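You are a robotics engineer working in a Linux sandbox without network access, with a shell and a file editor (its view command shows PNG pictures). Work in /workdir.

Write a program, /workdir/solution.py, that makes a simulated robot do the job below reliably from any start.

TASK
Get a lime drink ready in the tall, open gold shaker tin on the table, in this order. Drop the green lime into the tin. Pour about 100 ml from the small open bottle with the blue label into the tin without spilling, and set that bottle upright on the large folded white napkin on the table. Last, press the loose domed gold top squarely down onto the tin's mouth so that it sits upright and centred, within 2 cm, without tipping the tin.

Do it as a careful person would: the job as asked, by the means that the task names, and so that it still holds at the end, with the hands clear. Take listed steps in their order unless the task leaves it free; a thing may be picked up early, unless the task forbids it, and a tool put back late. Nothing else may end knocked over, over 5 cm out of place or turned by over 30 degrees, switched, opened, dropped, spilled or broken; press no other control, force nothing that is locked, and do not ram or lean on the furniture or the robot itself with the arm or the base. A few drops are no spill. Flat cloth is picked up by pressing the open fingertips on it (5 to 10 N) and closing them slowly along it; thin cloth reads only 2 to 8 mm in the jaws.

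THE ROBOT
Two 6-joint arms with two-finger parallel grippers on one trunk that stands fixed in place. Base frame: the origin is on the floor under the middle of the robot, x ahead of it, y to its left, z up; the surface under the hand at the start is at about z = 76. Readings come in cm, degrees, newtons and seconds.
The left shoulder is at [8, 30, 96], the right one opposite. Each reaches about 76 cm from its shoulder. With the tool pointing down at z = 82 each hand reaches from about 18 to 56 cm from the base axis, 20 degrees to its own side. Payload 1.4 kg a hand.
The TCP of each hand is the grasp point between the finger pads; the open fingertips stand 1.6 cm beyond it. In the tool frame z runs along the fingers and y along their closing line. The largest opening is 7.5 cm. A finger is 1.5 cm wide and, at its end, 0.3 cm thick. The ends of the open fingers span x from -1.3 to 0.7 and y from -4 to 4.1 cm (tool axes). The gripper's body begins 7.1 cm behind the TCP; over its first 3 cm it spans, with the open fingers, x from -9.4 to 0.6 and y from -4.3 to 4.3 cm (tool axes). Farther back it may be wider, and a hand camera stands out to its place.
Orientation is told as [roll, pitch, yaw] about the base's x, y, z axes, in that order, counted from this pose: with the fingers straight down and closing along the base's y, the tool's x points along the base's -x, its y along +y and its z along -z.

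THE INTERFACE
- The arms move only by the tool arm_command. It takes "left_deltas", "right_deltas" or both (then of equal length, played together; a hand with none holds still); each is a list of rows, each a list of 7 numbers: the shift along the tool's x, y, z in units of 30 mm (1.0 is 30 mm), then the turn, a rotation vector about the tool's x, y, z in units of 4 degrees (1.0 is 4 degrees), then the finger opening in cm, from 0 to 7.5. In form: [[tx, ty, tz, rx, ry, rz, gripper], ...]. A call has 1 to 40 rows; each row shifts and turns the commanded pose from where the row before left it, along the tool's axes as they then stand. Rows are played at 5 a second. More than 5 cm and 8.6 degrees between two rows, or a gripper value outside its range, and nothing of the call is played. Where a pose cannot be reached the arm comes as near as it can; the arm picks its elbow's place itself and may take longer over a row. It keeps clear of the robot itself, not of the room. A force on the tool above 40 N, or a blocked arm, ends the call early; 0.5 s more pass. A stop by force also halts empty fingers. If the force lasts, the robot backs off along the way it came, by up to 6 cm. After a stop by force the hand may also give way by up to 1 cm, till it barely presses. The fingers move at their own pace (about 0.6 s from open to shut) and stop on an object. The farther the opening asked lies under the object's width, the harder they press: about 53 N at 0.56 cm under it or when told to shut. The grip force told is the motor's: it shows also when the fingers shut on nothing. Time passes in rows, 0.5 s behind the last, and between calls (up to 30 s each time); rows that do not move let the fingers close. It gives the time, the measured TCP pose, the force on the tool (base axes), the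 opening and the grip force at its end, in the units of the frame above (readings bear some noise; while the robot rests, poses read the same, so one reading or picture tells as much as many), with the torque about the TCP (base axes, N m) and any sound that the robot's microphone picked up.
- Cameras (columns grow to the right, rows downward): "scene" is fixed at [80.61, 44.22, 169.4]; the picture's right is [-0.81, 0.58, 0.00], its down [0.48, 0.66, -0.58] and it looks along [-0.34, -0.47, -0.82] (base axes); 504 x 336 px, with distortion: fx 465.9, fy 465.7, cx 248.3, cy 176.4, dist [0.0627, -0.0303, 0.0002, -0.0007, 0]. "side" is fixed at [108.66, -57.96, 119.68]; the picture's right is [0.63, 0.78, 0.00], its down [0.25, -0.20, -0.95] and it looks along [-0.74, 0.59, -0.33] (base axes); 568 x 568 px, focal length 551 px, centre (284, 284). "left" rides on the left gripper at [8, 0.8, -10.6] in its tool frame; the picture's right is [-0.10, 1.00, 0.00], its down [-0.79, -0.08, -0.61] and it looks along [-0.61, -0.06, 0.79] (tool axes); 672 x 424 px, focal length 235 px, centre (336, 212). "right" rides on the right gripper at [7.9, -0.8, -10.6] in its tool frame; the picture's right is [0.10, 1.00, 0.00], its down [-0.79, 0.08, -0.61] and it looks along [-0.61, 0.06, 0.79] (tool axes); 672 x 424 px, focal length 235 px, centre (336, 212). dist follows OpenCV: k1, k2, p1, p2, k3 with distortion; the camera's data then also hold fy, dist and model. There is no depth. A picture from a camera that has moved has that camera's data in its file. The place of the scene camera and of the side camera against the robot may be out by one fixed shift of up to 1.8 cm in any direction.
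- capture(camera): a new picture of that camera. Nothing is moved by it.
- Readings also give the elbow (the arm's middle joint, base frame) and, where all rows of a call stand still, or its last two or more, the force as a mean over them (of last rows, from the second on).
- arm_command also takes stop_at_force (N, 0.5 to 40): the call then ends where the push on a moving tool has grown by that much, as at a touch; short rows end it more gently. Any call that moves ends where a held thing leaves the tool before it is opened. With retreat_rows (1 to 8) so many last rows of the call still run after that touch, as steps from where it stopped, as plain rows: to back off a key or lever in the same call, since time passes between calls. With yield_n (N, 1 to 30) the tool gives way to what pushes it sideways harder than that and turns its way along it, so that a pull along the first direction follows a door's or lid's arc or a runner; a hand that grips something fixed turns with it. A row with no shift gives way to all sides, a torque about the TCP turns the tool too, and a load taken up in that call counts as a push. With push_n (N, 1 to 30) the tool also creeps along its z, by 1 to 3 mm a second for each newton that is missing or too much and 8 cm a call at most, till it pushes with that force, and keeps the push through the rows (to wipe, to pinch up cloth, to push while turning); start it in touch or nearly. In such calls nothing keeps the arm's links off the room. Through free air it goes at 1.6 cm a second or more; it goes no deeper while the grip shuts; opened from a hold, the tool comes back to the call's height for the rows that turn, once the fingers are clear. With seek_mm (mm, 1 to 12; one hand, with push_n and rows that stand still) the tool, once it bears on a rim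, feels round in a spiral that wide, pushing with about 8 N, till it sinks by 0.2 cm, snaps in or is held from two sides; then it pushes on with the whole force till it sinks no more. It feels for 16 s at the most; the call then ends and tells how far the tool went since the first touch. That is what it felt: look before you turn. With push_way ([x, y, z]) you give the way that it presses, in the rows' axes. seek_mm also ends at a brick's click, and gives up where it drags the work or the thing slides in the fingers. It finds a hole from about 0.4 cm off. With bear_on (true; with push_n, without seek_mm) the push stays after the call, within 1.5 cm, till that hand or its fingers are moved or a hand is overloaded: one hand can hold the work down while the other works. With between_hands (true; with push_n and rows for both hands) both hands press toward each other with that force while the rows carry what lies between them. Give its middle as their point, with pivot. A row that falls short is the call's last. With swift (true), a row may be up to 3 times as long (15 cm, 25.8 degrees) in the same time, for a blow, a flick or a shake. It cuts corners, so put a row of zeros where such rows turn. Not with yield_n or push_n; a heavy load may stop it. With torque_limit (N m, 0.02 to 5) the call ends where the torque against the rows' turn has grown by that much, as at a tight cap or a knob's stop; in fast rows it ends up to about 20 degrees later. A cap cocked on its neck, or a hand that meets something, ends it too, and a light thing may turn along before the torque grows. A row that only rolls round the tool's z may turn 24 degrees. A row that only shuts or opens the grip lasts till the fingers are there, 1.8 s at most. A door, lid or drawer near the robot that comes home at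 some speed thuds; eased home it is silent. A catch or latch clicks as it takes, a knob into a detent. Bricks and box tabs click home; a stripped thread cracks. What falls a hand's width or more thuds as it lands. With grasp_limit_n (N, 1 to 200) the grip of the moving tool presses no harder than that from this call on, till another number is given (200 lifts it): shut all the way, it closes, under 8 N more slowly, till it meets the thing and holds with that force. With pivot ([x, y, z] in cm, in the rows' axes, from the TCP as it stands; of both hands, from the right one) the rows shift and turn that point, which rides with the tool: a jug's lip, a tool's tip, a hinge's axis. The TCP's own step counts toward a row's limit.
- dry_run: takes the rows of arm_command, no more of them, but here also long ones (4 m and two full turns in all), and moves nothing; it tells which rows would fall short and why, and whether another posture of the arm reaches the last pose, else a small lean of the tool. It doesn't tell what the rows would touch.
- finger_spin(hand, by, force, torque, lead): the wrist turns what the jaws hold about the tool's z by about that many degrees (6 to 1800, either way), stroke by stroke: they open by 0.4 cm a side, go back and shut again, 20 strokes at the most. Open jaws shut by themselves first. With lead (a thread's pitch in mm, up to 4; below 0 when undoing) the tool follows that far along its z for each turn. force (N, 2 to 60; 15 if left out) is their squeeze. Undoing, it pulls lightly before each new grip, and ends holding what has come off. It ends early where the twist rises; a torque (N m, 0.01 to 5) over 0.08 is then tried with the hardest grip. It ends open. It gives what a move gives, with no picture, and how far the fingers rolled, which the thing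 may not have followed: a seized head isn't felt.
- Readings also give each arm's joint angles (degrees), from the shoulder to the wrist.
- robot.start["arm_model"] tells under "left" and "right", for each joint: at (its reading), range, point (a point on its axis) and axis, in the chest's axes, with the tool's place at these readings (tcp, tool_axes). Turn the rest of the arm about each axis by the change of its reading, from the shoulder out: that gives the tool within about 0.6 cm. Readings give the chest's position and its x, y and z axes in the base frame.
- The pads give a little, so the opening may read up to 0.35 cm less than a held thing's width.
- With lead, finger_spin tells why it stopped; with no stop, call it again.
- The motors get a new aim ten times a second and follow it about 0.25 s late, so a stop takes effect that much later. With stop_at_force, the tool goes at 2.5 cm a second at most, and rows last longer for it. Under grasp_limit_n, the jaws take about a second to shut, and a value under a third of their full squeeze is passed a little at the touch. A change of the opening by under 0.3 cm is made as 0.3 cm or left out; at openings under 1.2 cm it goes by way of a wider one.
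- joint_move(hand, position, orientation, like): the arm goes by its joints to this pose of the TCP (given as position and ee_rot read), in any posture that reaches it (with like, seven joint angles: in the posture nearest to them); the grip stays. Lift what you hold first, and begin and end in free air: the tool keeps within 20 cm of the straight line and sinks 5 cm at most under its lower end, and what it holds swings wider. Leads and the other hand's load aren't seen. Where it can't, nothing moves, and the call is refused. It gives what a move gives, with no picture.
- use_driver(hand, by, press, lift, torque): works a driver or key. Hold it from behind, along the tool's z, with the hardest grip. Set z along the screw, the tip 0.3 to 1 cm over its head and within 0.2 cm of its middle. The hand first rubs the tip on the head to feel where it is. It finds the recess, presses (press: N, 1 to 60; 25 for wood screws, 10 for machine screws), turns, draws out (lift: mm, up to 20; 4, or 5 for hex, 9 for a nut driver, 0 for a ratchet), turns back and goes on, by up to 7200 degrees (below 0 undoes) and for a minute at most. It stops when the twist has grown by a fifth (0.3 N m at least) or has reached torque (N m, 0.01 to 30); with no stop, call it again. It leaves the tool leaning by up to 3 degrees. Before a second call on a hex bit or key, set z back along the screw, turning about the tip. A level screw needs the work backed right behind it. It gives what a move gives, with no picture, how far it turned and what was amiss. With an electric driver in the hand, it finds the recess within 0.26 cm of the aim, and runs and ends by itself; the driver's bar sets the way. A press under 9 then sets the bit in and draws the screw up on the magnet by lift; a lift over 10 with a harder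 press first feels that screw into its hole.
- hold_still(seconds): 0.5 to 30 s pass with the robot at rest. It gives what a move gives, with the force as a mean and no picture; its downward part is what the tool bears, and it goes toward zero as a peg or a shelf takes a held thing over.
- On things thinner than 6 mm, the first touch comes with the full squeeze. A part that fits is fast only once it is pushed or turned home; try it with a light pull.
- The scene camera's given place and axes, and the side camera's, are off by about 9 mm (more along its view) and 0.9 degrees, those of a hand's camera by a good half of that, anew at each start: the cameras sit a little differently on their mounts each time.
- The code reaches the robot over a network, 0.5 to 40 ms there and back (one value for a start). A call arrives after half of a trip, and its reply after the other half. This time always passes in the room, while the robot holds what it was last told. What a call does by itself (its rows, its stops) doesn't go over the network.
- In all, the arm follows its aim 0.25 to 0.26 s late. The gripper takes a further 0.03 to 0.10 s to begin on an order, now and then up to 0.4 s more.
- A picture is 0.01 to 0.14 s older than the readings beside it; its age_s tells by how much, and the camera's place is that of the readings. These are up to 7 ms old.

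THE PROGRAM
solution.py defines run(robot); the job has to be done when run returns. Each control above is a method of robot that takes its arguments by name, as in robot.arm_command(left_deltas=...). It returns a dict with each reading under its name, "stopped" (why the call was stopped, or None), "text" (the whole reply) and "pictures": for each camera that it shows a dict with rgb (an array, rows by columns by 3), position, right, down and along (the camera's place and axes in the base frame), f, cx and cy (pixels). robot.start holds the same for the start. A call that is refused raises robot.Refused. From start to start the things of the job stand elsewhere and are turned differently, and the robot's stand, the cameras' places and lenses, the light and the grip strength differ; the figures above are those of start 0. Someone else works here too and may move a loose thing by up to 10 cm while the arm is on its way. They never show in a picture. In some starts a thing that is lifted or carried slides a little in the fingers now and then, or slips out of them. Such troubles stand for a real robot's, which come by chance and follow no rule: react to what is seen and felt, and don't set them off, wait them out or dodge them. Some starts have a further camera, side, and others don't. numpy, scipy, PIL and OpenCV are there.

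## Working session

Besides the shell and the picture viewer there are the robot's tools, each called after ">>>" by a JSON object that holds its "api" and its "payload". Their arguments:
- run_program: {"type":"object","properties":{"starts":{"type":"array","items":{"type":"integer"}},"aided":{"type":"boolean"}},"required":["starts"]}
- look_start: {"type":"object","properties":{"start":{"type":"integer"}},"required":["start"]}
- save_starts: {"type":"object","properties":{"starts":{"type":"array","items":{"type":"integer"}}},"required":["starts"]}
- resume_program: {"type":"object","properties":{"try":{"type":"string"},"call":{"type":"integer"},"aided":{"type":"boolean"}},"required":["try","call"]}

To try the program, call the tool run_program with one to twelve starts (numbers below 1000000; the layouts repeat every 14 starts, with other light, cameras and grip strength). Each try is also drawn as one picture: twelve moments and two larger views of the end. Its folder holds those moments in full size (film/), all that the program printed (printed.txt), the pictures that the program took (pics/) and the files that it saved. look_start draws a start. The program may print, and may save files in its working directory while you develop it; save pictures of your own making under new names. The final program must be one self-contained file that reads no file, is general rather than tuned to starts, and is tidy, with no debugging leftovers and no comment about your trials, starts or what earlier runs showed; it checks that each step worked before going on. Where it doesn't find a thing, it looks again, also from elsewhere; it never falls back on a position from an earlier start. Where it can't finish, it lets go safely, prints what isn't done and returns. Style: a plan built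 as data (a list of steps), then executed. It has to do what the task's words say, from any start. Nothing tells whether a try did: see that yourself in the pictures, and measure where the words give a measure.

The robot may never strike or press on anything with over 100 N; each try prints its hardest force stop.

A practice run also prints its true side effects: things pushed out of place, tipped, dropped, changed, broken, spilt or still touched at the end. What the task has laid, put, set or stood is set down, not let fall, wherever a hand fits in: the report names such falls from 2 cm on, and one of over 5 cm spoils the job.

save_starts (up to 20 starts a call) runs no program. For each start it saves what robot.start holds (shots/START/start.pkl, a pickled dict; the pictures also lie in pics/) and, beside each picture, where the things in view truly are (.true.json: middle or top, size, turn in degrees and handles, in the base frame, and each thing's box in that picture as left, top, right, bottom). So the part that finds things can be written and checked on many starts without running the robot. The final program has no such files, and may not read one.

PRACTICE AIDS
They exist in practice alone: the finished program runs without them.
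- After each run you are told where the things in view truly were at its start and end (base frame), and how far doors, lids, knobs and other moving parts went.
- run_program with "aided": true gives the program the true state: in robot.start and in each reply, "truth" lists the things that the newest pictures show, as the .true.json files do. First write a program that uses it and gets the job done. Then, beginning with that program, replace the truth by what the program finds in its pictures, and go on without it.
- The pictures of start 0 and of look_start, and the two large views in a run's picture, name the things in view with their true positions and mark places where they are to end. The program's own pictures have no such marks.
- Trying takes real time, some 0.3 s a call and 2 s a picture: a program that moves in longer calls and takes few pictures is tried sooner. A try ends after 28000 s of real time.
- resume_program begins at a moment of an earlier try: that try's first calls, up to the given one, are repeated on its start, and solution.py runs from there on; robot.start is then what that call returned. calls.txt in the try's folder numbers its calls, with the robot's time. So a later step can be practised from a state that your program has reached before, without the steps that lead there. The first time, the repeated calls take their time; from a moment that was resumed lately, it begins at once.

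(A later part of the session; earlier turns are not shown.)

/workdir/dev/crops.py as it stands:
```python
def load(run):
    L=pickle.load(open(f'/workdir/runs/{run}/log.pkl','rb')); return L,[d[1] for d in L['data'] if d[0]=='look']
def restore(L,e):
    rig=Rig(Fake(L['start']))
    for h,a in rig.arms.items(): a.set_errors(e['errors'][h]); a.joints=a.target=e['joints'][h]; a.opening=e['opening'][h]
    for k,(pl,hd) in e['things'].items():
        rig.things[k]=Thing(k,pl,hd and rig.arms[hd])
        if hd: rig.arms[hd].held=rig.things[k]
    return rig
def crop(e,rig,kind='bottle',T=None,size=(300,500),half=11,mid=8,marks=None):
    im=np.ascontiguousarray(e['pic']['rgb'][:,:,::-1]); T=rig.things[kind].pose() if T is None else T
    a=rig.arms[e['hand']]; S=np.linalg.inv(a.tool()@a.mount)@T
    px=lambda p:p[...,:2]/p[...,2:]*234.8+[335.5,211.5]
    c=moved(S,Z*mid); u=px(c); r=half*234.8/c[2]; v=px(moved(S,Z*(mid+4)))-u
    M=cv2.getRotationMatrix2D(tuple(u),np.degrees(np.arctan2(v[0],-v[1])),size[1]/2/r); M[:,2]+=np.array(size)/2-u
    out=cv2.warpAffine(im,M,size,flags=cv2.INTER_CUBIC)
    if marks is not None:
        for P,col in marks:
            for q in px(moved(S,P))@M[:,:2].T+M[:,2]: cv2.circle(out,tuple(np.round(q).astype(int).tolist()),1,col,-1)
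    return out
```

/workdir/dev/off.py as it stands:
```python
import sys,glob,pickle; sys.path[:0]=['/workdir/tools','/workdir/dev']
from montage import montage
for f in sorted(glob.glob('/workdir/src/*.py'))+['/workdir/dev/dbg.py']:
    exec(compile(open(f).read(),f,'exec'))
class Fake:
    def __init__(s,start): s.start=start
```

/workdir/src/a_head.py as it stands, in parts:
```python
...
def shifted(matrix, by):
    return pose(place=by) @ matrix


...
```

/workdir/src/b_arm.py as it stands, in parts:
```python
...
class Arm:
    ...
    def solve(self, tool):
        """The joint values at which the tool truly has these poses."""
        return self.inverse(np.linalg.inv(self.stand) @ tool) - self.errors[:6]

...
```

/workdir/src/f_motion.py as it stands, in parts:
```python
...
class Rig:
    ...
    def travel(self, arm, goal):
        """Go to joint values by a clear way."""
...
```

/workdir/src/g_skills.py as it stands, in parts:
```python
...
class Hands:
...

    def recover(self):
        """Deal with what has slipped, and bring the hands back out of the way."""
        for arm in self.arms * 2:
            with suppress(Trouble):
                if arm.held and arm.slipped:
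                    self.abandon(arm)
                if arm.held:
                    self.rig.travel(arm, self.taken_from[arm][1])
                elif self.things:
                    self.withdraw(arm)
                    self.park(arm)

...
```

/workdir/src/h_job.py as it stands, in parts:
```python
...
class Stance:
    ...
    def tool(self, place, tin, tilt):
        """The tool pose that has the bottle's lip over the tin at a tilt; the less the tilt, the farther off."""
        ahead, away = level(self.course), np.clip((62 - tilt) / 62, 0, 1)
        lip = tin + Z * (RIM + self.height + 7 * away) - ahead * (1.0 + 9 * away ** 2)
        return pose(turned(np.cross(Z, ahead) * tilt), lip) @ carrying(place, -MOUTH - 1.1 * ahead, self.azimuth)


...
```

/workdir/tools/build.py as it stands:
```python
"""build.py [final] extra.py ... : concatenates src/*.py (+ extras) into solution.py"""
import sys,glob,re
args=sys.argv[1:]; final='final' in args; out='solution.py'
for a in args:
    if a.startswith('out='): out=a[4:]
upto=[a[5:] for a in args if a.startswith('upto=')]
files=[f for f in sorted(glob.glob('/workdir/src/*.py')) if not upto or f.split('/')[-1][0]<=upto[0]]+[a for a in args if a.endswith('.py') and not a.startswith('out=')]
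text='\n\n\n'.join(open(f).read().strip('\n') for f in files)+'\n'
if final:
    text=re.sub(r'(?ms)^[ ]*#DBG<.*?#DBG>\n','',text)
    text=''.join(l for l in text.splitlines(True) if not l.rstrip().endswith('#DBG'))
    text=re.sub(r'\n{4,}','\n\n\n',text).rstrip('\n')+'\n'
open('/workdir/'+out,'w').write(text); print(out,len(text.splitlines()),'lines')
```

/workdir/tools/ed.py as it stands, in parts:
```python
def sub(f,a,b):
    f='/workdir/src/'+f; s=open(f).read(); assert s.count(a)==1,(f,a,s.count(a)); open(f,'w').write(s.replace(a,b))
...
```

```bash
cd /workdir && cat src/e_scene.py src/f_motion.py src/e_soda.py
```

```text
# ---------------------------------------------------------------------------------------------- keeping track

SHOT_DOUBT = np.array([0.15] * 3 + [0.07] * 3)          # of the camera's pose in any one picture
ON_TABLE = np.array([0.05, 0.05, 0.05, 6.0, 6.0, 0.02])
IN_HAND = np.array([1.0, 5.0, 1.0, 0.8, 0.08, 0.8])
# Pairs of the least support and match that will do for a thing where it was, and for one found elsewhere.
TRACKED = {"bottle": [(0.45, 0.45)], "napkin": [(0.3, 0.7)], "lime": [(0.35, 0.45), (0.25, 0.8)],
           "other": [(0.4, 0.6), (0.2, 0.75)]}
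FOUND = {"bottle": [(0.65, 0.65)], "napkin": [(0.65, 0.65)], "other": [(0.65, 0.65), (0.45, 0.88)]}


def doubt_of(thing):
    """How little is known of a thing's pose once it may have been moved."""
    doubt = (IN_HAND if thing.holder else ON_TABLE).copy()
    if SHAPES[thing.kind].twist:
        doubt[2] = 40
    return doubt


def meets(sighting, demands):
    return sighting is not None and any(sighting.support > support and sighting.match > match
                                        for support, match in demands.get(sighting.kind, demands["other"]))


class Scene:
    """A Kalman filter over the arms' errors and the things' poses, fed with the hand cameras' pictures."""

    def __init__(self, rig):
        self.rig, self.things = rig, rig.things
        sizes = {**{hand: len(ARM_DOUBT) for hand in rig.arms}, **{kind: 6 for kind in SHAPES}, "shot": 6}
        ends = np.cumsum(list(sizes.values()))
        self.slots = {name: slice(end - size, end) for (name, size), end in zip(sizes.items(), ends)}
        self.spread = np.eye(ends[-1])
        for hand in rig.arms:
            self.renew(hand, ARM_DOUBT)

    def renew(self, name, doubt):
        slot = self.slots[name]
        self.spread[slot] = self.spread[:, slot] = 0
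        self.spread[slot, slot] = np.diag(doubt ** 2)

    def loosen(self, name, doubt):
        self.spread[self.slots[name], self.slots[name]] += np.diag(np.asarray(doubt) ** 2)

    def forget(self, kind):
        thing = self.things.pop(kind, None)
        if thing and thing.holder:
            thing.holder.held, thing.holder.load = None, np.zeros(3)

    def put(self, kind, place, holder=None, doubt=None):
        """Take a thing to be about here from now on."""
        self.forget(kind)
        thing = self.things[kind] = Thing(kind, place, holder)
        if holder:
            holder.held = thing
        self.renew(kind, doubt_of(thing) if doubt is None else np.asarray(doubt))

    def slopes(self, arm, thing):
        """How a thing would move before an arm's camera with each of the filter's unknowns."""
        frame = thing.pose()
        slopes = np.zeros((len(self.spread), 6))
        slopes[self.slots[thing.kind]] = nudging(thing.holder.tool() if thing.holder else pose(place=frame[:3, 3]), frame)
        slopes[self.slots[arm.hand]] = -arm.slopes(frame)
        if thing.holder:
            slopes[self.slots[thing.holder.hand]][:12] += thing.holder.slopes(frame)[:12]
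        if thing.holder is not arm:
            slopes[self.slots["shot"]] = -nudging(arm.tool() @ arm.mount, frame)
        return slopes

    def apply(self, change):
        for hand, arm in self.rig.arms.items():
            arm.set_errors(arm.errors + change[self.slots[hand]])
        for kind, thing in self.things.items():
            thing.place = nudge(change[self.slots[kind]], thing.place[:3, 3] * (not thing.holder)) @ thing.place

    def weigh(self, arm, sightings, spread, done):
        """The best further change, the spread after it, and how badly the sightings then fit."""
        curvature = np.linalg.inv(spread)
        slope, cost = curvature @ done, done @ curvature @ done
        camera = arm.tool() @ arm.mount
        for sighting in sightings:
            thing = self.things[sighting.kind]
            shot = nudge(done[self.slots["shot"]] * (thing.holder is not arm))
            miss = change_between(camera @ shot @ sighting.seen, thing.pose())
            slopes = self.slopes(arm, thing)
            curvature = curvature + slopes @ sighting.curvature @ slopes.T
            slope = slope + slopes @ (sighting.curvature @ miss + sighting.slope)
            cost += miss @ (sighting.curvature @ miss + 2 * sighting.slope)
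        change = -np.linalg.solve(curvature, slope)
        return change, np.linalg.inv(curvature), cost + slope @ change

    def absorb(self, arm, sightings):
        """Update the filter; a thing that fits badly counts as moved if it is held or well seen, else as mistaken."""
        def loosened(kind):
            extra = np.zeros(len(done))
            extra[self.slots[kind]] = doubt_of(self.things[kind]) ** 2
            return spread + np.diag(extra)

        spread, done = self.spread, np.zeros(len(self.spread))
        while sightings:
            cost = self.weigh(arm, sightings, spread, done)[2]
            options = [(12, sightings, loosened(sighting.kind), sighting.kind) for sighting in sightings
                       if self.things[sighting.kind].holder or meets(sighting, FOUND)]
            options += [(30, [s for s in sightings if s is not sighting], spread, sighting.kind) for sighting in sightings]
            costs = [price + self.weigh(arm, kept, wider, done)[2] for price, kept, wider, _ in options]
            if min(costs) > cost:
                break
            price, sightings, spread, kind = options[int(np.argmin(costs))]
            DEBUG.say("   ", "moved" if price < 20 else "dropped", kind, round(cost, 1), round(min(costs) - price, 1))  #DBG
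        for _ in range(3):
            change, self.spread, _ = self.weigh(arm, sightings, spread, done)
            self.apply(change)
            done += change
        return sightings

    def sight(self, view, arm, thing, doubt, loose=True):
        """Fit a thing to a picture, from where it is within a doubt (a covariance); with loose, it may have shifted."""
        slot, spread = self.slots[thing.kind], self.spread.copy()
        spread[slot] = spread[:, slot] = 0
        spread[slot, slot] = doubt + loose * np.diag(np.minimum(doubt_of(thing), [9, 9, 30, 2, 2, 2]) ** 2)
        slopes = self.slopes(arm, thing)
        spread = slopes.T @ spread @ slopes + np.diag([0.5] * 3 + [0.2] * 3) ** 2
        sighting = view.fit(thing.kind, thing.pose(), spread, (14, 10, 7, 5, 3, 2, 2) if loose else (4, 3, 2, 2))
        self.tried.append(sighting)  #DBG
        return sighting

    def track(self, view, arm, thing):
        """A sighting of a thing where it was, or near there if that fits clearly better; None if neither will do."""
        doubt = self.spread[self.slots[thing.kind], self.slots[thing.kind]]
        sighting = self.sight(view, arm, thing, doubt, loose=False)
        if not sighting or sighting.match < 0.9:
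            other = self.sight(view, arm, thing, doubt)
            if not sighting or other and other.match > sighting.match + 0.1:
                sighting = other
        return sighting if meets(sighting, TRACKED) else None

    def find(self, view, arm, kind):
        """Look for a thing where it was, and if it is not there, all around."""
        view.hide_behind(self.things.values(), kind)
        known = self.things.get(kind)
        if known and known.holder:
            return None if SHAPES[kind].rings else self.track(view, arm, known)
        tracked, area = None, WORK_AREA
        if known and not known.lost:
            tracked, area = self.track(view, arm, known), [(middle - 12, middle + 12) for middle in known.place[:2, 3]]
            if tracked and tracked.match > 0.7:
                return tracked
        sighting, least = tracked, tracked.support + 0.1 if tracked else 0
        for place in view.search(kind, area) + ([known.place] if known and known.lost else []):
            other = self.sight(view, arm, Thing(kind, place), 0)
            if meets(other, FOUND) and other.support > least:
                sighting, found, least = other, place, other.support
        if sighting is not tracked and (not known or known.lost or np.linalg.norm((found - known.place)[:3, 3]) > 3):
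            DEBUG.say("    found", kind, found[:3, 3], round(sighting.support, 2))  #DBG
            self.put(kind, found)
        return sighting

    def look(self, arm, kinds):
        """Take a picture with an arm's camera and learn from it; gives the view and the things that it showed."""
        view = View(self.rig.robot.capture(camera=arm.hand)["pictures"][arm.hand], arm, self.rig.arms.values())
        self.tried = []  #DBG
        self.loosen(arm.hand, 0.02 * ARM_DOUBT)
        seen = []
        for glass in (False, True):
            self.renew("shot", SHOT_DOUBT)
            sightings = [self.find(view, arm, kind) for kind in kinds if bool(SHAPES[kind].rings) == glass]
            seen += [sighting.kind for sighting in self.absorb(arm, [s for s in sightings if s])]
            view.camera = arm.tool() @ arm.mount
        DEBUG.look(self, view, arm, seen)  #DBG
        return view, seen
# ---------------------------------------------------------------------------------------------- moving

BENCH_FRONT, BENCH_TOP = 15.0, 90.0         # the beam that the arms stand on
FAR_SIDE = 71.0                             # beyond it may stand tall things that are not kept track of
MOST_LEAD = 4.0                             # a command much farther ahead of the tool counts as a blocked arm
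# The margins that a route should keep, and how fast they should grow per cm from its ends.
MARGINS, GROWTH = np.array([4.0, 14.0, 0.0]), np.array([0.15, 0.35, 0.0])


def joint_line(start, end):
    return np.linspace(start, end, int(np.abs(end - start).max() / 3) + 2)


class Rig:
    """Moves the arms along paths of joint values, clear of the things that are known."""

    def __init__(self, robot):
        self.robot = robot
        self.arms = {hand: Arm(hand, robot.start) for hand in ("left", "right")}
        self.things = {}
        self.thuds = 0
        self.setbacks = 0                   # how often the present step has gone wrong
        self.chance = np.random.default_rng(0)
        self.note(robot.start)

    def note(self, reading):
        self.reading = reading
        self.thuds += "thud" in reading.get("text", "")
        for hand, arm in self.arms.items():
            arm.joints = arm.inverse(read_pose(reading, hand))
            arm.opening = reading[hand + "_grip_width"]

    def other(self, arm):
        return self.arms["left" if arm.hand == "right" else "right"]

    def gap(self, points, ignore=()):
        """How far points are from the bench, the table and the things that stand on it."""
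        gaps = [np.maximum(points[..., 0] - BENCH_FRONT, points[..., 2] - BENCH_TOP)]
        if "table" not in ignore:
            gaps.append(points[..., 2] - TABLE_Z)
        for kind, thing in self.things.items():
            if kind not in ignore and not thing.holder:
                offset = points - thing.place[:3, 3]
                for radius, height in SHAPES[kind].drums:
                    beside, above = np.hypot(offset[..., 0], offset[..., 1]) - radius, offset[..., 2] - height
                    gaps.append(np.hypot(beside.clip(0), above.clip(0)) + np.maximum(beside, above).clip(None, 0))
        return np.min(gaps, 0)

    def margins(self, arm, joints, ignore=(), opening=None):
        """For each set of joint values: an arm's gap to all else, its height over the table, its way to the far side.

        Besides kinds of things, ignore may name the table, the arm's load, and the other arm, which is then
        taken to be parked.
        """
        middles, radii = arm_balls(arm, joints, opening, bare="load" in ignore)
        other = self.other(arm)
        other_middles, other_radii = arm_balls(other, other.home if "arm" in ignore else other.joints)
        apart = (cdist(middles.reshape(-1, 3), other_middles) - other_radii - 1.5).min(-1).reshape(middles.shape[:-1])
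        margins = np.stack([np.minimum(self.gap(middles, ignore), apart), middles[..., 2] - TABLE_Z,
                            FAR_SIDE - middles[..., 0]], -1)
        return np.nan_to_num((margins - radii[:, None]).min(-2), nan=-99.0)

    def rate(self, arm, tools, ignore=(), opening=None, room=0.6):
        """How easily an arm passes through each of several series of poses; minus infinity if it cannot.

        After setbacks chance has a say, so that other ways get tried.
        """
        joints = arm.solve(np.asarray(tools))
        slack, (gap, _, short) = arm.slack(joints).min(-1), self.margins(arm, joints, ignore, opening).min(-2).T
        reach_left = (arm.upper + arm.fore) * (1 - np.cos(np.radians(joints[..., 2] - arm.crook) / 2)).min(-1)
        ease = (np.minimum(gap, 3) + 0.1 * np.minimum(slack, 3 * reach_left).clip(None, 15) + 0.15 * np.minimum(short, 0)
                - 0.01 * np.abs(joints[..., 4]).mean(-1) + 0.25 * self.setbacks * self.chance.random(len(joints)))
        return np.where((slack > 2.5) & (gap > room), ease, -np.inf)

    def rows(self, arm, path, pace):
        """Rows that lead an arm along a path, softly at both ends; pace is the longest row in cm."""
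        path = np.vstack([arm.target, path])
        tools = arm.chain(path)[0]
        turns = np.linalg.norm(turn_of(np.swapaxes(tools[:-1, :3, :3], 1, 2) @ tools[1:, :3, :3]), axis=1)
        shifts = np.linalg.norm(np.diff(tools[:, :3, 3], axis=0), axis=1)
        way = np.r_[0, np.cumsum(np.maximum(shifts, turns / 1.8) + 1e-6)]
        time = np.linspace(0, 1, int(1.5 * way[-1] / pace) + 3)[1:]
        share = time ** 2 * (3 - 2 * time)
        targets = np.stack([np.interp(share * way[-1], way, column) for column in path.T], 1)
        lag = arm.inverse(arm.command) - (arm.target + arm.trim - arm.sag(arm.target))
        rows = []
        for command in arm.chain(targets + arm.trim - arm.sag(targets) + np.outer(1 - share, lag))[0]:
            step = np.linalg.inv(arm.command) @ command
            count = int(max(np.linalg.norm(step[:3, 3]) / 4.8, np.linalg.norm(turn_of(step)) / 8.4)) + 1
            part = turn_of(step) / count
            rows += [[*(turned(-k * part) @ step[:3, 3] / count / 3), *(part / 4), arm.grip] for k in range(count)]
            arm.command = command
        arm.target = path[-1]
        return rows

    def send(self, arm, rows, **options):
        for first in range(0, len(rows), 40):
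            deltas = {arm.hand + "_deltas": np.array(rows[first:first + 40]).tolist()}
            try:
                self.note(self.robot.arm_command(**deltas, **options))
                stopped = self.reading["stopped"]
            except self.robot.Refused as refusal:
                stopped = str(refusal)
            if stopped:
                arm.command = arm.chain(arm.joints)[0]
                arm.target, arm.trim = arm.joints, np.zeros(6)
                arm.slipped |= "left the tool" in stopped
                raise Trouble(stopped)

    def wait(self, seconds):
        self.note(self.robot.hold_still(seconds=seconds))

    def follow(self, arm, path, pace=4.0):
        """Go along a path of joint values and come to rest."""
        if arm.slack(np.asarray(path)).min() < min(0, arm.slack(arm.target)) - 1:
            raise Trouble(f"the {arm.hand} arm cannot reach that far")
        self.send(arm, self.rows(arm, path, pace) + [[0] * 6 + [arm.grip]])
        DEBUG.move(self, arm, path)  #DBG
        if arm.held and not arm.slipped and arm.opening < arm.width - 0.7:
            arm.slipped = True
            raise Trouble(f"the {arm.held.kind} has slipped in the fingers")
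        if np.abs(arm.joints - arm.target).max() > 6:
            self.relax(arm)
            raise Trouble(f"the {arm.hand} arm is held up")

    def relax(self, arm):
        """Stop straining toward the target and stay where the arm has got to."""
        arm.target, arm.trim = arm.joints, np.zeros(6)
        self.send(arm, self.rows(arm, [arm.target], 1.0))

    def glide(self, arm, goal, pace=1.5):
        """Go straight to a pose."""
        self.follow(arm, arm.solve(line(arm.tool(arm.target), goal)), pace)

    def settle(self, arm, within=0.15):
        """Work off what friction and sag have left of the way to the target."""
        for _ in range(4):
            miss = np.linalg.inv(arm.tool()) @ arm.tool(arm.target)
            if np.linalg.norm(miss[:3, 3]) < within and np.linalg.norm(turn_of(miss)) < 5 * within:
                break
            arm.trim = arm.trim + 0.8 * (arm.target - arm.joints)
            self.follow(arm, [arm.target])

    def lower(self, arm, most):
        """Go down in short steps till the hand stays behind, which means that its load stands on something."""
        for _ in range(int(most / 0.5)):
            DEBUG.say("   lower", (arm.tool() - arm.tool(arm.target))[:3, 3])  #DBG
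            if (arm.tool() - arm.tool(arm.target))[2, 3] > 0.7:
                return
            self.glide(arm, shifted(arm.tool(arm.target), -0.5 * Z))

    def press(self, arm, point, force):
        """Press straight down at a point for a moment, by leading the soft joints as far as they give way."""
        arm.load, arm.load_point = Z * force, moved(np.linalg.inv(arm.tool()), point)
        lead = np.linalg.norm((arm.tool(arm.target - arm.sag(arm.target)) - arm.tool(arm.target))[:3, 3])
        with suppress(Trouble):
            for share in (0.5, 1.0, 0.0):
                arm.load = Z * force * share * min(1, MOST_LEAD / lead)
                self.follow(arm, [arm.target])
                DEBUG.say("top pressed", arm.load, lead, self.reading[arm.hand + "_ft_force"])  #DBG
        arm.load = np.zeros(3)
        self.relax(arm)

    def set_grip(self, arm, opening, force=200):
        arm.grip = opening
        self.send(arm, [[0] * 6 + [opening]] * 6, grasp_limit_n=force)

    @staticmethod
    def stopovers(arm, joints, upright):
        """These joint values, and others above, inward or aside of them from which the way may be freer."""
        tool = arm.tool(joints)
        inward = unit((arm.foot - tool[:3, 3]) * [1, 1, 0])
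        stops = arm.solve(np.array([
            nudge(np.r_[Z * swing, 0, 0, 0], arm.foot) @ shifted(tool, Z * up + inward * back)
            for up, back, swing in itertools.product((0, 6, 14), (0, 6, 15), (0, -14, 14))][1:]))
        if not upright:
            stops = np.vstack([stops, arm.home, np.r_[joints[0], arm.home[1:]], np.r_[joints[0], arm.home[1:3], joints[3:]]])
        return np.vstack([joints, stops[arm.slack(stops) > 1]])

    def route(self, arm, goal):
        """The legs of a clear way to joint values, or None; the bottle is only turned about the vertical."""
        ends, upright = np.array([arm.target, goal]), arm.held is not None and arm.held.kind == "bottle"
        tips, at_ends = arm.tool(ends)[:, :3, 3], self.margins(arm, ends)
        if at_ends[1, 0] < 0.3 or arm.slack(goal) < 0:
            return None
        outs, ins = (self.stopovers(arm, end, upright) for end in ends)
        stops, last = np.vstack([outs, ins]), len(outs)

        @lru_cache(None)
        def leg(one, other, care):
            start, end = stops[one], stops[other]
            path = arm.solve(line(arm.tool(start), arm.tool(end))) if upright else joint_line(start, end)
            if arm.slack(path).min() < min(0, arm.slack(arm.target)) - 0.5:
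                return None
            away = cdist(arm.tool(path)[:, :3, 3], tips)[..., None]
            wanted = np.minimum(care * MARGINS, (at_ends - 0.3 + care * GROWTH * away).min(1))
            return path if (self.margins(arm, path) >= wanted).all() else None

        lengths = cdist(stops, stops)
        lengths += 15 * (lengths > 0)
        ways = sorted(itertools.product(range(last), range(last, len(stops))),
                      key=lambda way: lengths[0, way[0]] + lengths[way] + lengths[way[1], last])
        for care, (out, back) in itertools.product((1, 0.4), ways):
            if all(leg(*pair, care) is not None for pair in ((0, out), (back, last), (out, back))):
                return [leg(*pair, care) for pair in ((0, out), (out, back), (back, last)) if lengths[pair] > 0]
        return None

    def travel(self, arm, goal):
        """Go to joint values by a clear way."""
        legs = self.route(arm, goal)
        if legs is None:
            raise Trouble(f"there is no clear way for the {arm.hand} arm")
        arm.trim = np.zeros(6)
        for path in legs:
            self.follow(arm, path, 2.5 if arm.held else 4.0)
# ---------------------------------------------------------------------------------------------- the soda

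SLICE = 0.05
HEIGHTS = np.arange(0.8, SHAPES["bottle"].height, SLICE)
BORE = np.interp(HEIGHTS, (9.4, 10.0, 10.7, 12.8, 13.1), (2.55, 2.43, 2.15, 1.25, 1.0))      # the bottle's inner radius
VOLUMES = np.cumsum(np.pi * BORE ** 2) * SLICE                                             # ml up to each height
HEAD = 0.3              # how far the soda stands above the lip when it has stopped running


def kept_at(tilt):
    """The ml that stay in the bottle at a tilt."""
    sine, cosine = np.sin(np.radians(tilt)), np.cos(np.radians(tilt))
    chord = np.clip((BORE[-1] - ((SHAPES["bottle"].height - HEIGHTS) * cosine + HEAD) / sine) / BORE, -1, 1)
    return (BORE ** 2 * (np.arccos(chord) - chord * np.sqrt(1 - chord ** 2))).sum() * SLICE


def tilt_keeping(amount):
    tilts = np.arange(100.0, 60.0, -0.5)
    return np.interp(amount, [kept_at(tilt) for tilt in tilts], tilts)


def rings_seen(view, place, angles):
    """Points (height by angle from the near side) inside the bottle's wall, their pixels and outward normals."""
    seen = np.linalg.inv(view.camera) @ place
    around = np.radians(heading(np.linalg.inv(seen)[:3, 3]) + angles)
    points = np.stack([np.outer(BORE, np.cos(around)), np.outer(BORE, np.sin(around)), np.outer(HEIGHTS, around * 0 + 1)], -1)
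    pixels = view.pixels(moved(seen, points))
    normals = unit(np.gradient(pixels, axis=1)[..., ::-1] * [1, -1])
    normals *= np.sign((normals * (pixels - pixels.mean(1, keepdims=True))).sum(-1, keepdims=True))
    return view.shows(moved(seen, points)), pixels, normals


def surface_evidence(view, place):
    """For each height: how much a picture from above shows the soda's surface there, as a greenish disc."""
    angles = np.arange(0, 360, 7.5)
    shown, pixels, normals = rings_seen(view, place, angles)
    weights = shown * np.cos(np.radians(angles)) ** 2
    inside, outside = (sample(view.cue["soda"], pixels + reach * normals) for reach in (-1.7, 1.7))
    evidence = view.line_evidence(pixels, normals) + 1.5 * np.clip((inside - outside) / 0.07, -1, 1)
    return (evidence * weights).sum(1) / (weights.sum(1) + 4) - 0.3 * np.exp(-((HEIGHTS - LABEL[1]) / 0.3) ** 2)


def waterline_evidence(view, place):
    """For each height: how much a close picture from the side shows a level line there, beside the label."""
    _, pixels, normals = rings_seen(view, place, np.arange(-60, 61, 4))
    under_edge = np.abs(HEIGHTS - LABEL[1] + 0.35) < 0.16
    bare = sample(view.cue["label"], pixels[under_edge]).mean(0) < 0.15
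    return view.line_evidence(pixels, normals) @ bare / (bare.sum() + 2)


def amount_shown(evidence, lowest, highest, least):
    """The ml at the best level between two heights; None if there is too little evidence for any."""
    evidence = np.where((HEIGHTS > lowest) & (HEIGHTS < highest), evidence, -1)
    return VOLUMES[evidence.argmax()] if evidence.max() > least else None
```

```bash
cd /workdir && cat src/d_vision.py; cat dev/sim.py; cat dev/dbg.py; cat tools/g.sh
```

```text
# ---------------------------------------------------------------------------------------------- seeing

WORK_AREA = ((24.0, 88.0), (-48.0, 48.0))
GLASS_RANGE = 50.0      # from farther off the bottle's lines are too fine to go by
FAINT_EDGE = 0.012      # change of log colour per pixel that half counts as an edge
EDGE_DOUBT = 0.3        # pixels by which blur may move a whole outline in or out


def sample(image, pixels):
    """Values of a picture between its pixels."""
    flat = pixels.reshape(-1, 2).astype(np.float32)
    padded = np.resize(flat, (len(flat) // 512 + 1, 512, 2))
    values = cv2.remap(image, padded, None, cv2.INTER_LINEAR, borderMode=cv2.BORDER_REPLICATE)
    return values.reshape(-1, *image.shape[2:])[:len(flat)].reshape(pixels.shape[:-1] + image.shape[2:])


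def ramp(values, low, high):
    return np.clip((values - low) / (high - low), 0, 1)


@dataclass
class Sighting:
    """What one picture tells of a thing's pose: a quadratic cost around the pose that was fitted."""
    kind: str
    seen: np.ndarray        # in the camera's frame
    curvature: np.ndarray
    slope: np.ndarray
    support: float          # the share of the outline that the picture bears out
    match: float            # the same, of that part of the outline which nothing hides


class View:
    """A picture of a hand's camera, and the search for known shapes in it."""

    def __init__(self, picture, arm, arms):
        self.camera = arm.tool() @ arm.mount
        self.focus, self.centre = picture["f"], np.array([picture["cx"], picture["cy"]]) - 0.5
        self.colour = cv2.GaussianBlur(picture["rgb"].astype(np.float32), (0, 0), 0.7)
        self.size = np.array(self.colour.shape[1::-1])
        self.arm_depth = self.depth_of_arms(arms)
        self.depth = self.arm_depth
        logs = np.log(self.colour + 8)
        if arm.tint is None:
            arm.tint = self.table_tint(logs)
        red, green, blue = np.moveaxis(logs - arm.tint, -1, 0)
        warm, greenish = (red + green) / 2 - blue, cv2.GaussianBlur(green - red, (0, 0), 0.8)
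        plain = 1 - ramp(warm, 0.2, 0.4)
        gold = (1 - plain) * ramp(greenish, 0.08, 0.0)
        self.cue = {"tin": gold, "top": gold, "fallen top": gold, "lime": (1 - plain) * ramp(greenish, -0.04, 0.06),
                    "napkin": 2.5 * green + 2 * plain * warm, "bottle": 14 * plain * greenish.clip(0, 0.12),
                    "label": blue - red, "soda": cv2.GaussianBlur(green - 0.39 * red - 0.61 * blue, (0, 0), 0.6)}
        layers = np.dstack([(red + green + blue) / 3, 2 * (red - green), 1.2 * (blue - green)]).astype(np.float32)
        across, down = (cv2.Sobel(layers, -1, *way, scale=1 / 8) for way in ((1, 0), (0, 1)))
        grain = np.dstack([(across ** 2 - down ** 2).sum(2), (2 * across * down).sum(2)])
        self.grain = [cv2.GaussianBlur(grain, (0, 0), blur) for blur in (0.6, 1.0, 1.5)]

    def depth_of_arms(self, arms):
        """For a coarse grid of pixels, how far off an arm blocks the view."""
        grid = np.stack(np.meshgrid(*[np.arange(2, size, 4) for size in self.size]), -1)
        rays = unit(np.dstack([(grid - self.centre) / self.focus, np.ones(grid.shape[:2])])).astype(np.float32)
        depth = np.full(grid.shape[:2], np.inf, np.float32)
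        for arm in arms:
            middles, radii = arm_balls(arm, arm.joints, bare=True)
            for middle, radius in zip(moved(np.linalg.inv(self.camera), middles), radii):
                distance = np.linalg.norm(middle)
                if distance > radius + 3.5:
                    depth[(rays @ middle > np.sqrt(distance ** 2 - radius ** 2)) & (depth > distance)] = distance
        return depth

    def table_tint(self, logs):
        """The table's colour in this camera, by which all colours are judged."""
        spots = np.array(list(itertools.product(range(35, 70), range(-35, 35), [TABLE_Z])))
        spots = moved(np.linalg.inv(self.camera), spots)
        return np.median(sample(logs, self.pixels(spots[self.shows(spots)])), 0)

    def pixels(self, points):
        return points[..., :2] / np.maximum(points[..., 2:], 0.1) * self.focus + self.centre

    def shows(self, points):
        """Whether points in the camera's frame are in the picture with nothing known before them."""
        pixels = self.pixels(points)
        cells = np.clip(pixels, 0, self.size - 1).astype(int) // 4
        inside = ((pixels > 4) & (pixels < self.size - 5)).all(-1) & (points[..., 2] > 1)
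        return inside & (np.linalg.norm(points, axis=-1) < self.depth[cells[..., 1], cells[..., 0]])

    def hide_behind(self, things, kind):
        """Take account of the things that may cover one of this kind, or blend with it."""
        self.depth = self.arm_depth.copy()
        for thing in things:
            if thing.kind in (kind, "napkin") or {thing.kind, kind} == set(TOPS):
                continue
            seen = np.linalg.inv(self.camera) @ thing.pose()
            alike = self.cue[thing.kind] is self.cue[kind]
            cover = np.zeros(self.depth.shape, np.uint8)
            for part in SHAPES[thing.kind].parts:
                points = moved(seen, part)
                pixels = self.pixels(points[points[:, 2] > 1]).clip(-2000, 2000)
                if len(pixels) > 2:
                    cv2.fillConvexPoly(cover, cv2.convexHull((pixels / 4).astype(np.int32)), 1)
            distance = 0 if alike else np.linalg.norm(moved(seen, Z * SHAPES[thing.kind].height / 2))
            covered = cv2.dilate(cover, np.ones((3, 3))) > 0
            self.depth[covered] = np.minimum(self.depth[covered], distance)

    def outline(self, parts, seen, count=100):
        """Points of a shape that lie on its outline in the picture, and the outward directions there."""
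        hulls = []
        for part in parts:
            points = moved(seen, part)
            part, points = part[points[:, 2] > 1], points[points[:, 2] > 1]
            if len(part) > 2:
                ring = cv2.convexHull(self.pixels(points).astype(np.float32), returnPoints=False)[:, 0]
                hulls.append((part[ring], self.pixels(points[ring])))
        sides = [np.roll(corners, -1, 0) - corners for _, corners in hulls]
        outward = [unit(side[:, ::-1] * [1, -1]) for side in sides]
        steps = [np.linalg.norm(np.roll(corners, -1, 0) - corners, axis=1) + 1e-9 for corners, _ in hulls]
        spacing = sum(step.sum() for step in steps) / count
        found = [np.zeros((0, 5))]
        for number, (corners, _) in enumerate(hulls):
            ends = np.r_[0, np.cumsum(steps[number])]
            along = np.arange(spacing / 2, ends[-1], spacing)
            side = np.searchsorted(ends, along) - 1
            share = ((along - ends[side]) / steps[number][side])[:, None]
            points = corners[side] * (1 - share) + np.roll(corners, -1, 0)[side] * share
            beyond = self.pixels(moved(seen, points)) + 1.5 * outward[number][side]
            free = np.ones(len(points), bool)
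            for (_, polygon), normals in zip(hulls, outward):
                free &= (beyond @ normals.T - (polygon * normals).sum(1)).max(1) > 1.0
            found.append(np.c_[points, outward[number][side]][free])
        found = np.vstack(found)
        return found[:, :3], found[:, 3:]

    def lines(self, kind, seen):
        """The outline of a thing, and the rings that show through glass."""
        found = [self.outline(SHAPES[kind].parts, seen)]
        for radius, height, faintness in SHAPES[kind].rings:
            points = lathed((radius, height))[::faintness]
            along = self.pixels(moved(seen, points + 0.01 * np.cross(Z, points))) - self.pixels(moved(seen, points))
            found.append((points, unit(along[:, ::-1] * [1, -1])))
        return [np.vstack(part) for part in zip(*found)]

    def line_evidence(self, pixels, normals, blur=0):
        """From -1 to 1: whether there are lines or edges of any colour across these directions."""
        grain = sample(self.grain[blur], pixels)
        x, y = normals[..., 0], normals[..., 1]
        return (grain[..., 0] * (x * x - y * y) + grain[..., 1] * 2 * x * y) / (
            np.hypot(grain[..., 0], grain[..., 1]) + FAINT_EDGE ** 2)

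    def sweep(self, kind, seen, spread):
        """The pose within a spread at which a glass thing's lines agree best with the picture."""
        draws = np.random.default_rng(0).standard_normal((2000, 6)) @ np.linalg.cholesky(spread).T
        cost = np.linalg.inv(spread)
        best = np.zeros((1, 6))
        for width, blur, count in ((1.0, 2, 2000), (0.25, 1, 1000), (0.1, 0, 600)):
            points, normals = self.lines(kind, seen @ nudge(best[0]))
            changes = np.resize(best, (count, 6)) + width * draws[:count] * np.linspace(0.1, 1.2, count)[:, None]
            turns = Rotation.from_rotvec(changes[:, :3], degrees=True).as_matrix()
            placed = moved(seen, points @ np.swapaxes(turns, 1, 2) + changes[:, None, 3:])
            shown = self.shows(placed)
            evidence = (self.line_evidence(self.pixels(placed), normals, blur) * shown).sum(1)
            oddness = (changes @ cost * changes).sum(1)
            scores = evidence / (shown.sum(1) + 0.2 * len(points)) - 0.002 * oddness - 0.02 * np.minimum(oddness / 2, 1)
            best = changes[np.argsort(-scores)[:count // 100]]
        return seen @ nudge(best[0])

    def shows_label(self, seen):
        """Whether some stretch of the bottle's wall is blue where the label should be."""
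        points = moved(seen, lathed(*[(2.6, height) for height in np.linspace(LABEL[0] + 0.6, LABEL[1] - 0.6, 5)]))
        shown = self.shows(points)
        blue = shown * ramp(sample(self.cue["label"], self.pixels(points)), 0.05, 0.18)
        blue, shown = (uniform_filter1d(values.reshape(5, -1).mean(0), 20, mode="wrap") for values in (blue, shown))
        return (blue / (shown + 0.05)).max() > 0.3

    def contrast(self, kind, points, normals, margin):
        """For sets of outline points: how much more the inside looks like the thing than the outside does."""
        pixels, step = self.pixels(points), normals * (margin * self.focus / np.maximum(points[..., 2:], 5))
        cue, shown = self.cue[kind], self.shows(points)
        rise = np.clip(sample(cue, pixels - step) - sample(cue, pixels + step), -1, 1)
        return (rise * shown).sum(-1) / (shown.sum(-1) + 0.25 * shown.shape[-1] + 1e-9)

    def search(self, kind, area):
        """The likeliest places for a thing on a stretch of the table, the best first."""
        shape, from_base = SHAPES[kind], np.linalg.inv(self.camera)
        parts = shape.parts[:1] if kind == "bottle" else shape.parts
        offsets = np.array(list(itertools.product(np.arange(-3.6, 4, 0.8), np.arange(-3.6, 4, 0.8), [0])))
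        turns = {"napkin": range(0, 90, 10), "lime": range(0, 180, 45), "fallen top": range(0, 360, 24)}.get(kind, [0])
        found = []
        for x, y in itertools.product(*[np.arange(low + 4, high, 8) for low, high in area]):
            middle = moved(from_base, [x, y, TABLE_Z + shape.height / 2])
            if middle[2] < 5 or (np.abs(self.pixels(middle) - self.centre) > 0.6 * self.size).any():
                continue
            for turn in turns:
                place = pose(turned(Z * turn), (x, y, TABLE_Z))
                points, normals = self.outline(parts, from_base @ place, 48)
                points = moved(from_base @ place, points) + (offsets @ from_base[:3, :3].T)[:, None]
                scores = self.contrast(kind, points, normals, 1.2 if kind == "napkin" else 0.7)
                found.append((scores.max(), shifted(place, offsets[scores.argmax()])))
        best = []
        for score, place in sorted(found, key=lambda entry: -entry[0]):
            if score > 0.2 and all(np.linalg.norm(place[:3, 3] - other[:3, 3]) > 4 for other in best):
                best.append(place)
        return best[:3]

    def edges(self, kind, pixels, normals, reach):
        """How far along each normal the thing's edge lies, and whether there is one."""
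        steps = np.arange(-reach - 2, reach + 2.1, 0.5)
        if SHAPES[kind].rings:
            evidence = self.line_evidence(pixels[:, None] + normals[:, None] * steps[:, None], normals[:, None]).clip(0)
            weights = evidence ** 4 * np.exp(-0.5 * (steps / reach) ** 2) + 1e-9
            return weights @ steps / weights.sum(1), evidence[:, np.abs(steps) < 1].max(1) > 0.4
        cue = sample(self.cue[kind], pixels[:, None] + normals[:, None] * steps[:, None])
        fall, steps = cue[:, :-6] - cue[:, 6:], steps[3:-3]
        best = (fall.clip(None, 1.2) * np.exp(-0.4 * (steps / reach) ** 2)).argmax(1)
        offsets = steps[best]
        for _ in range(2):
            across = offsets[:, None] + np.arange(-3, 3.1, 0.25)
            colours = sample(self.colour, pixels[:, None] + normals[:, None] * across[..., None])
            colours = colours - colours[:, -5:-2].mean(1, keepdims=True)
            inside = colours[:, 2:5].mean(1, keepdims=True)
            share = (colours * inside).sum(-1) / ((inside ** 2).sum(-1) + 1e-6)
            offsets = offsets + share[:, 4:-4].clip(0, 1).sum(1) * 0.25 - 2.125
        return offsets, fall[np.arange(len(best)), best] > 0.25

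    def fit(self, kind, start, spread, reaches):
        """Fit a shape to the picture, from a pose in the base frame with so much spread (a covariance).

        Each round looks for edges within one of the reaches, which are in pixels.
        """
        first = seen = np.linalg.inv(self.camera) @ start
        if SHAPES[kind].rings:
            seen, reaches = self.sweep(kind, seen, spread), (2, 2, 2)
        for reach in reaches:
            points, normals = self.lines(kind, seen)
            placed = moved(seen, points)
            shown = self.shows(placed)
            if shown.sum() < 0.25 * len(points) + 1:
                return None
            points, normals, placed = points[shown], normals[shown], placed[shown]
            offsets, found = self.edges(kind, self.pixels(placed), normals, reach)
            rise = np.c_[normals, -(normals * placed[:, :2]).sum(1) / placed[:, 2]] * self.focus / placed[:, 2:]
            rise = rise @ seen[:3, :3]
            slopes = np.c_[np.radians(np.cross(points, rise)), rise, np.ones(len(points))]
            noise, change = max(0.4, reach / 5), np.zeros(7)
            prior = np.linalg.inv(block_diag(spread, EDGE_DOUBT ** 2))
            drift = np.r_[change_between(first, seen), 0]
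            for scale in (reach, 2 * noise, 1.5 * noise):
                misses = offsets - slopes @ change
                weights = 0.15 * found / noise ** 2 / (1 + (misses / scale) ** 2) ** 2
                curvature, slope = slopes.T * weights @ slopes, -slopes.T @ (weights * offsets)
                change = np.linalg.solve(curvature + prior, -slope - prior @ drift)
            last, seen = seen, seen @ nudge(change[:6])
        fitting = (found & (np.abs(offsets - slopes @ change) < max(1.0, 0.09 * self.focus / placed[:, 2].mean()))).sum()
        flaws = np.diag(np.r_[0.2, 0.2, SHAPES[kind].twist, 0.02, 0.02, 0.02, EDGE_DOUBT] ** 2)
        if SHAPES[kind].rings:
            if np.linalg.norm(moved(last, 8 * Z)) > GLASS_RANGE or not self.shows_label(last):
                return None
            fitting = 1.45 * self.line_evidence(self.pixels(placed), normals).sum()
            away = last[:3, 3] @ last[:3, :3]
            flaws[3:6, 3:6] += np.outer(away, away) * 0.03 ** 2 + np.eye(3) * 0.08 ** 2
        soften = np.linalg.inv(np.eye(7) + curvature @ flaws)
        return Sighting(kind, last, (soften @ curvature)[:6, :6], (soften @ slope)[:6],
                        fitting / len(shown), fitting / shown.sum())
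"""Kinematic stand-in for the robot, to try the planning on many layouts."""
exec(open('/workdir/dev/off.py').read()); exec(open('/workdir/dev/crops.py').read())
import io,contextlib,traceback
START=pickle.load(open('/workdir/out/levels.pkl','rb'))[0]['L']['start'] if not glob.glob('/workdir/out/start.pkl') else pickle.load(open('/workdir/out/start.pkl','rb'))
pickle.dump(START,open('/workdir/out/start.pkl','wb')) if not glob.glob('/workdir/out/start.pkl') else None
LAY=pickle.load(open('/workdir/out/lay.pkl','rb')); KINDS=['lime','tin','bottle','napkin','top']
class Quiet:
    log=[]
    def say(s,*a):
        if a[0] in('grasp','stance','TROUBLE'): s.log.append(' '.join(str(x) for x in a))
    def __getattr__(s,n): return lambda *a,**k:None
DEBUG=Quiet(); STAT={}
def send(self,arm,rows,**o):
    arm.joints=arm.target; self.time=getattr(self,'time',0)+0.2*len(rows)+0.5
    if 'grasp_limit_n' in o:
        if arm.grip>0: arm.opening=arm.grip; self.thuds+=1
        else:
            k=min(GRASPS,key=lambda k:np.linalg.norm(moved(self.things[k].pose(),GRASPS[k].point)-arm.tool()[:3,3]) if k in self.things else 99); arm.opening=np.mean(GRASPS[k].widths)
def rows(self,arm,path,pace):
    path=np.vstack([arm.target,path]); t=arm.chain(path)[0][:,:3,3]; arm.target=path[-1]
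    return [0]*(int(1.5*np.linalg.norm(np.diff(t,axis=0),axis=1).sum()/pace)+2)
def look(self,arm,kinds):
    cam=arm.tool()@arm.mount; seen=[]; other=self.rig.other(arm); balls,r=arm_balls(other,other.joints,bare=True); STAT['looks']=STAT.get('looks',0)+1
    for k in kinds:
        if k not in self.things and k not in WORLD or k=='top' and k in self.things and self.things[k].lost and FALL: continue
        if k in self.things and self.things[k].holder: seen+=[k]*(k!='bottle'); continue
        T=self.things[k].place if k in self.things else WORLD[k]
        R=7 if k=='napkin' else 3
        P=T[:3,3]+np.array([(R,0,0),(-R,0,0),(0,R,0),(0,-R,0)]*2)+Z*np.repeat([.1,.9],4)[:,None]*SHAPES[k].height
        p=moved(np.linalg.inv(cam),P); ok=(p[:,2]>1)&(abs(p[:,0]/p[:,2])<1.4)&(abs(p[:,1]/p[:,2])<.88)
        S=np.linspace(cam[:3,3],P,25)[1:-2]; ok&=~((self.rig.gap(S,(k,'table'))<0)|(np.linalg.norm(S[:,:,None]-balls,axis=-1)<r).any(-1)).any(0)
        if ok.mean()>=(.5 if self.known_ok(k) else .75) and (k!='bottle' or np.linalg.norm(p.mean(0))<48):
            seen.append(k)
            if k not in self.things: self.put(k,WORLD.pop(k))
            self.things[k].lost=False
    return None,seen
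Scene.known_ok=lambda s,k:k in s.things and not s.things[k].lost
Rig.send,Rig.rows,Scene.look=send,rows,look; Rig.wait=lambda s,t:None
surface_evidence=lambda v,p:np.exp(-(HEIGHTS-8.2)**2); waterline_evidence=lambda v,p:HEIGHTS*0
FALL=len(sys.argv)>1 and sys.argv[1]=='2'
def trial(xy,seed=0):
    global WORLD
    rng=np.random.default_rng(seed); WORLD={k:pose(turned(Z*rng.uniform(0,360)*bool(SHAPES[k].twist)),[*p,76]) for k,p in zip(KINDS,xy)}
    DEBUG.log=[]; STAT.clear(); job=Bartender(Fake(START)); t0=time.process_time(); ok=True
    for a in job.arms: a.set_errors(rng.normal(size=18)*ARM_DOUBT*(seed>0))
    with contextlib.redirect_stdout(io.StringIO()):
        try:
            for step in PLAN:
                if FALL and step is PLAN[6]:
                    for _ in range(999):
                        p=job.spot('top')+level(rng.uniform(0,360))*rng.uniform(3,12)
                        if np.linalg.norm(p-job.spot('tin'))>10 and np.linalg.norm(p-job.spot('bottle'))>9 and 38<p[0]<70: break
                    az=rng.uniform(-180,180); WORLD['fallen top']=pose(turned(Z*az),p); job.things['top'].lost=True; DEBUG.log=['TROUBLE fell at %s %d'%(p.round(),az)]
                if not carry_out(step,job): ok=False; job.give_up(); DEBUG.log.append('GAVE UP held=%s'%[a.held and a.held.kind for a in job.arms]); break
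        except Exception: ok=False; DEBUG.log.append(traceback.format_exc())
    return ok,list(DEBUG.log),round(time.process_time()-t0,1),round(job.rig.time),STAT['looks']
def shaken(lay,seed):
    rng=np.random.default_rng(seed); xy=np.array(LAY[lay],float)
    for _ in range(999):
        k=rng.choice([0,1,2,4]); a=rng.uniform(0,360); n=xy[k]+level(a)[:2]*rng.uniform(4,10); R=np.array([2.9,4.2,2.7,9,4.3])
        if all(np.linalg.norm(n-xy[j])>R[k]+R[j]+2.5 for j in range(5) if j!=k) and 30<n[0]<68 and abs(n[1])<36: xy[k]=n; return xy,KINDS[k]
def one(a):
    lay,seed,mv=a; xy,k=shaken(lay,seed) if mv==1 else (LAY[lay],'')
    return (a,k,np.round(xy,0).tolist())+trial(xy,seed)
if __name__=='__main__':
    from multiprocessing import Pool
    mv=int(sys.argv[1]); seeds=eval(sys.argv[2]); lays=eval(sys.argv[3]) if len(sys.argv)>3 else range(14); verbose=len(sys.argv)>4; n=bad=0
    with Pool(2) as p:
        for a,k,xy,ok,log,cpu,t,looks in p.imap(one,[(l,s*14+l if s else 0,mv) for s in seeds for l in lays]):
            n+=1; bad+=not ok; tr=[x for x in log if not x.startswith(('grasp','stance'))]
            if verbose: print(a,ok,cpu,t,looks,' | '.join(log))
            elif tr: print(a,k,xy,ok,cpu,t,' | '.join(dict.fromkeys(tr)))
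    print(n,'tried',bad,'failed')
NAME={'tin':'cocktail shaker','top':'shaker top','lime':'lime','napkin':'folded napkin','bottle':'soda water bottle'}
np.set_printoptions(precision=2, suppress=True, linewidth=250)
def true_things(truth):
    o={}
    for k,nm in NAME.items():
        for t in truth or []:
            if t['name']==nm: o[k]=Thing(k,pose(turned(Z*t['yaw']),[*t['centre'][:2],76.]))
    return o
def overlay(view,rgb,things):
    im=np.ascontiguousarray(rgb[:,:,::-1]).astype(np.uint8)
    for t in things:
        seen=np.linalg.inv(view.camera)@t.pose(); P,n=view.lines(t.kind,seen)
        for u in view.pixels(moved(seen,P)).clip(-999,999): cv2.circle(im,tuple(np.round(u).astype(int).tolist()),0,(0,0,255),-1)
    return im
class Debug:
    def __init__(s): s.data=[]; s.n=0; s.tag=''; s.job=None; s.last=None; s.quiet=False
    def begin(s,job):
        s.job=job; rig=job.rig; robot=rig.robot
        class Spy:
            start=robot.start
            def __getattr__(_,name):
                def call(**kw):
                    r=getattr(robot,name)(**kw)
                    if name=='capture': s.last=r
                    extra=[l for l in r['text'].splitlines() if 'sound' in l or 'heard' in l or 'stopped' in l or 'microph' in l]
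                    if extra: s.say('!!',extra)
                    return r
                return call
        rig.robot=Spy()
    def say(s,*a):
        if s.job:
            with open('say.txt','a') as f: print('[%5.1f]'%s.job.rig.reading['time_s'],*a,file=f)
    def move(s,rig,arm,path):
        s.data.append(('move',arm.hand,np.array(path)[-6:],arm.joints,arm.inverse(arm.command),arm.load.copy(),arm.sag(arm.joints)))
        if np.abs(arm.joints-arm.target).max()>2.5: s.say('LAG',arm.hand,arm.joints-arm.target)
    def truth(s,job,kind):
        for t in job.rig.reading.get('truth') or []:
            if t['name']==NAME[kind]: return (t['centre'],t['tilt'],t['foot_top_z'])
    def record(s,scene,arm):
        rig=scene.rig
        s.data.append(('look',dict(n=s.n,hand=arm.hand,tag=s.tag,pic=dict(s.last['pictures'][arm.hand]),truth=s.last.get('truth'),joints={h:a.joints for h,a in rig.arms.items()},opening={h:a.opening for h,a in rig.arms.items()},errors={h:a.errors for h,a in rig.arms.items()},things={k:(t.place,t.holder and t.holder.hand) for k,t in scene.things.items()},spread=scene.spread.copy(),time=rig.reading['time_s'])))
    def look(s,scene,view,arm,seen):
        if not s.job: return
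        s.n+=1; s.record(scene,arm); tr={t['name']:t for t in s.last.get('truth') or []}; txt=[]
        for k,t in scene.things.items():
            if k in seen:
                T=t.pose(); c=moved(T,Z*SHAPES[k].height/2)
                txt.append(k[:3]+(str(np.round(c-tr[NAME[k]]['centre'],1)) if NAME[k] in tr else str(np.round(c,1)))+('/%.0f:%s'%(lean_of(T),tr[NAME[k]]['tilt'] if NAME[k] in tr else '') if t.holder else ''))
        s.say('look',s.n,arm.hand[0],' '.join(txt),'|',' '.join('%s %.2f/%.2f'%(x.kind[:3],x.support,x.match) for x in scene.tried if x and (x.kind not in seen or x.match<0.75)))
        cv2.imwrite('v%03d.jpg'%s.n,overlay(view,s.last['pictures'][arm.hand]['rgb'],scene.things.values()),[1,92])
    def look_only(s,job,arm):
        pic=job.rig.robot.capture(camera=arm.hand)['pictures'][arm.hand]; s.n+=1; s.record(job.scene,arm)
        cv2.imwrite('v%03d.jpg'%s.n,overlay(View(pic,arm,job.arms),pic['rgb'],job.things.values()),[1,92])
    def end(s):
        pickle.dump(dict(start={k:v for k,v in s.job.rig.robot.start.items()},data=s.data),open('log.pkl','wb'))
DEBUG=Debug()
#!/bin/bash
# g.sh PREFIX [pattern]
P=${2:-"TROUBLE|LEVEL|TILT|  tilt|REST|SEATED|gripped|grasp|stance|moved|dropped|let go|top pressed|top loose|top over|lower|!!|LAG"}
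for d in /workdir/runs/$1*; do echo "== $d"; grep -E "$P" $d/say.txt | sed -E 's/np\.float64//g; s/([0-9]\.[0-9]{2})[0-9]+/\1/g' | cut -c1-170; done
```

```bash
cd /workdir && python3 tools/build.py dev/dbg.py && time OMP_NUM_THREADS=1 python3 dev/sim.py 0 "[0,1,2]" "range(14)"
```

```text
solution.py 1841 lines
42 tried 0 failed
real	1m49.269s
user	3m30.329s
sys	0m2.058s
```

```bash
cd /workdir && time OMP_NUM_THREADS=1 python3 dev/sim.py 1 "[1,2,3,4,5,6]" "range(14)"
```

```text
(13, 27, 1) lime [[44.0, 5.0], [55.0, -17.0], [55.0, -33.0], [78.0, -19.0], [51.0, 18.0]] False 2.4 189 TROUBLE drop the lime into the tin the tin cannot be found | GAVE UP held=[None, None]
84 tried 1 failed
real	3m50.322s
user	7m30.651s
sys	0m3.466s
```

```bash
cd /workdir && cat tools/ed.py && python3 - <<'E'
import sys; sys.path.insert(0,'tools')
from ed import *
sub('g_skills','''    def recover(self):
''','''    def stand_by(self, arm):
        """Hold a thing over where it came from, or every other time higher and straight ahead, to free the view."""
        joints = self.taken_from[arm][1]
        if self.rig.setbacks % 2:
            joints = arm.solve(shifted(arm.tool(np.r_[0, joints[1:]]), Z * 6))
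        self.rig.travel(arm, joints)

    def recover(self):
''')
sub('g_skills','''                    self.rig.travel(arm, self.taken_from[arm][1])
''','''                    self.stand_by(arm)
''')
E
python3 tools/build.py dev/dbg.py && OMP_NUM_THREADS=1 python3 dev/sim.py 1 "[1]" "[13]"
```

```text
def sub(f,a,b):
    f='/workdir/src/'+f; s=open(f).read(); assert s.count(a)==1,(f,a,s.count(a)); open(f,'w').write(s.replace(a,b))
def cut(f,a,b,new):
    f='/workdir/src/'+f; s=open(f).read(); i=s.index(a); j=s.index(b,i); open(f,'w').write(s[:i]+new+s[j:])
solution.py 1841 lines
(13, 27, 1) lime [[44.0, 5.0], [55.0, -17.0], [55.0, -33.0], [78.0, -19.0], [51.0, 18.0]] False 3.1 189 TROUBLE drop the lime into the tin the tin cannot be found | GAVE UP held=[None, None]
1 tried 1 failedTraceback (most recent call last):
  File "<stdin>", line 3, in <module>
  File "/workdir/tools/ed.py", line 2, in sub
    f='/workdir/src/'+f; s=open(f).read(); assert s.count(a)==1,(f,a,s.count(a)); open(f,'w').write(s.replace(a,b))
                           ~~~~^^^
FileNotFoundError: [Errno 2] No such file or directory: '/workdir/src/g_skills'
```

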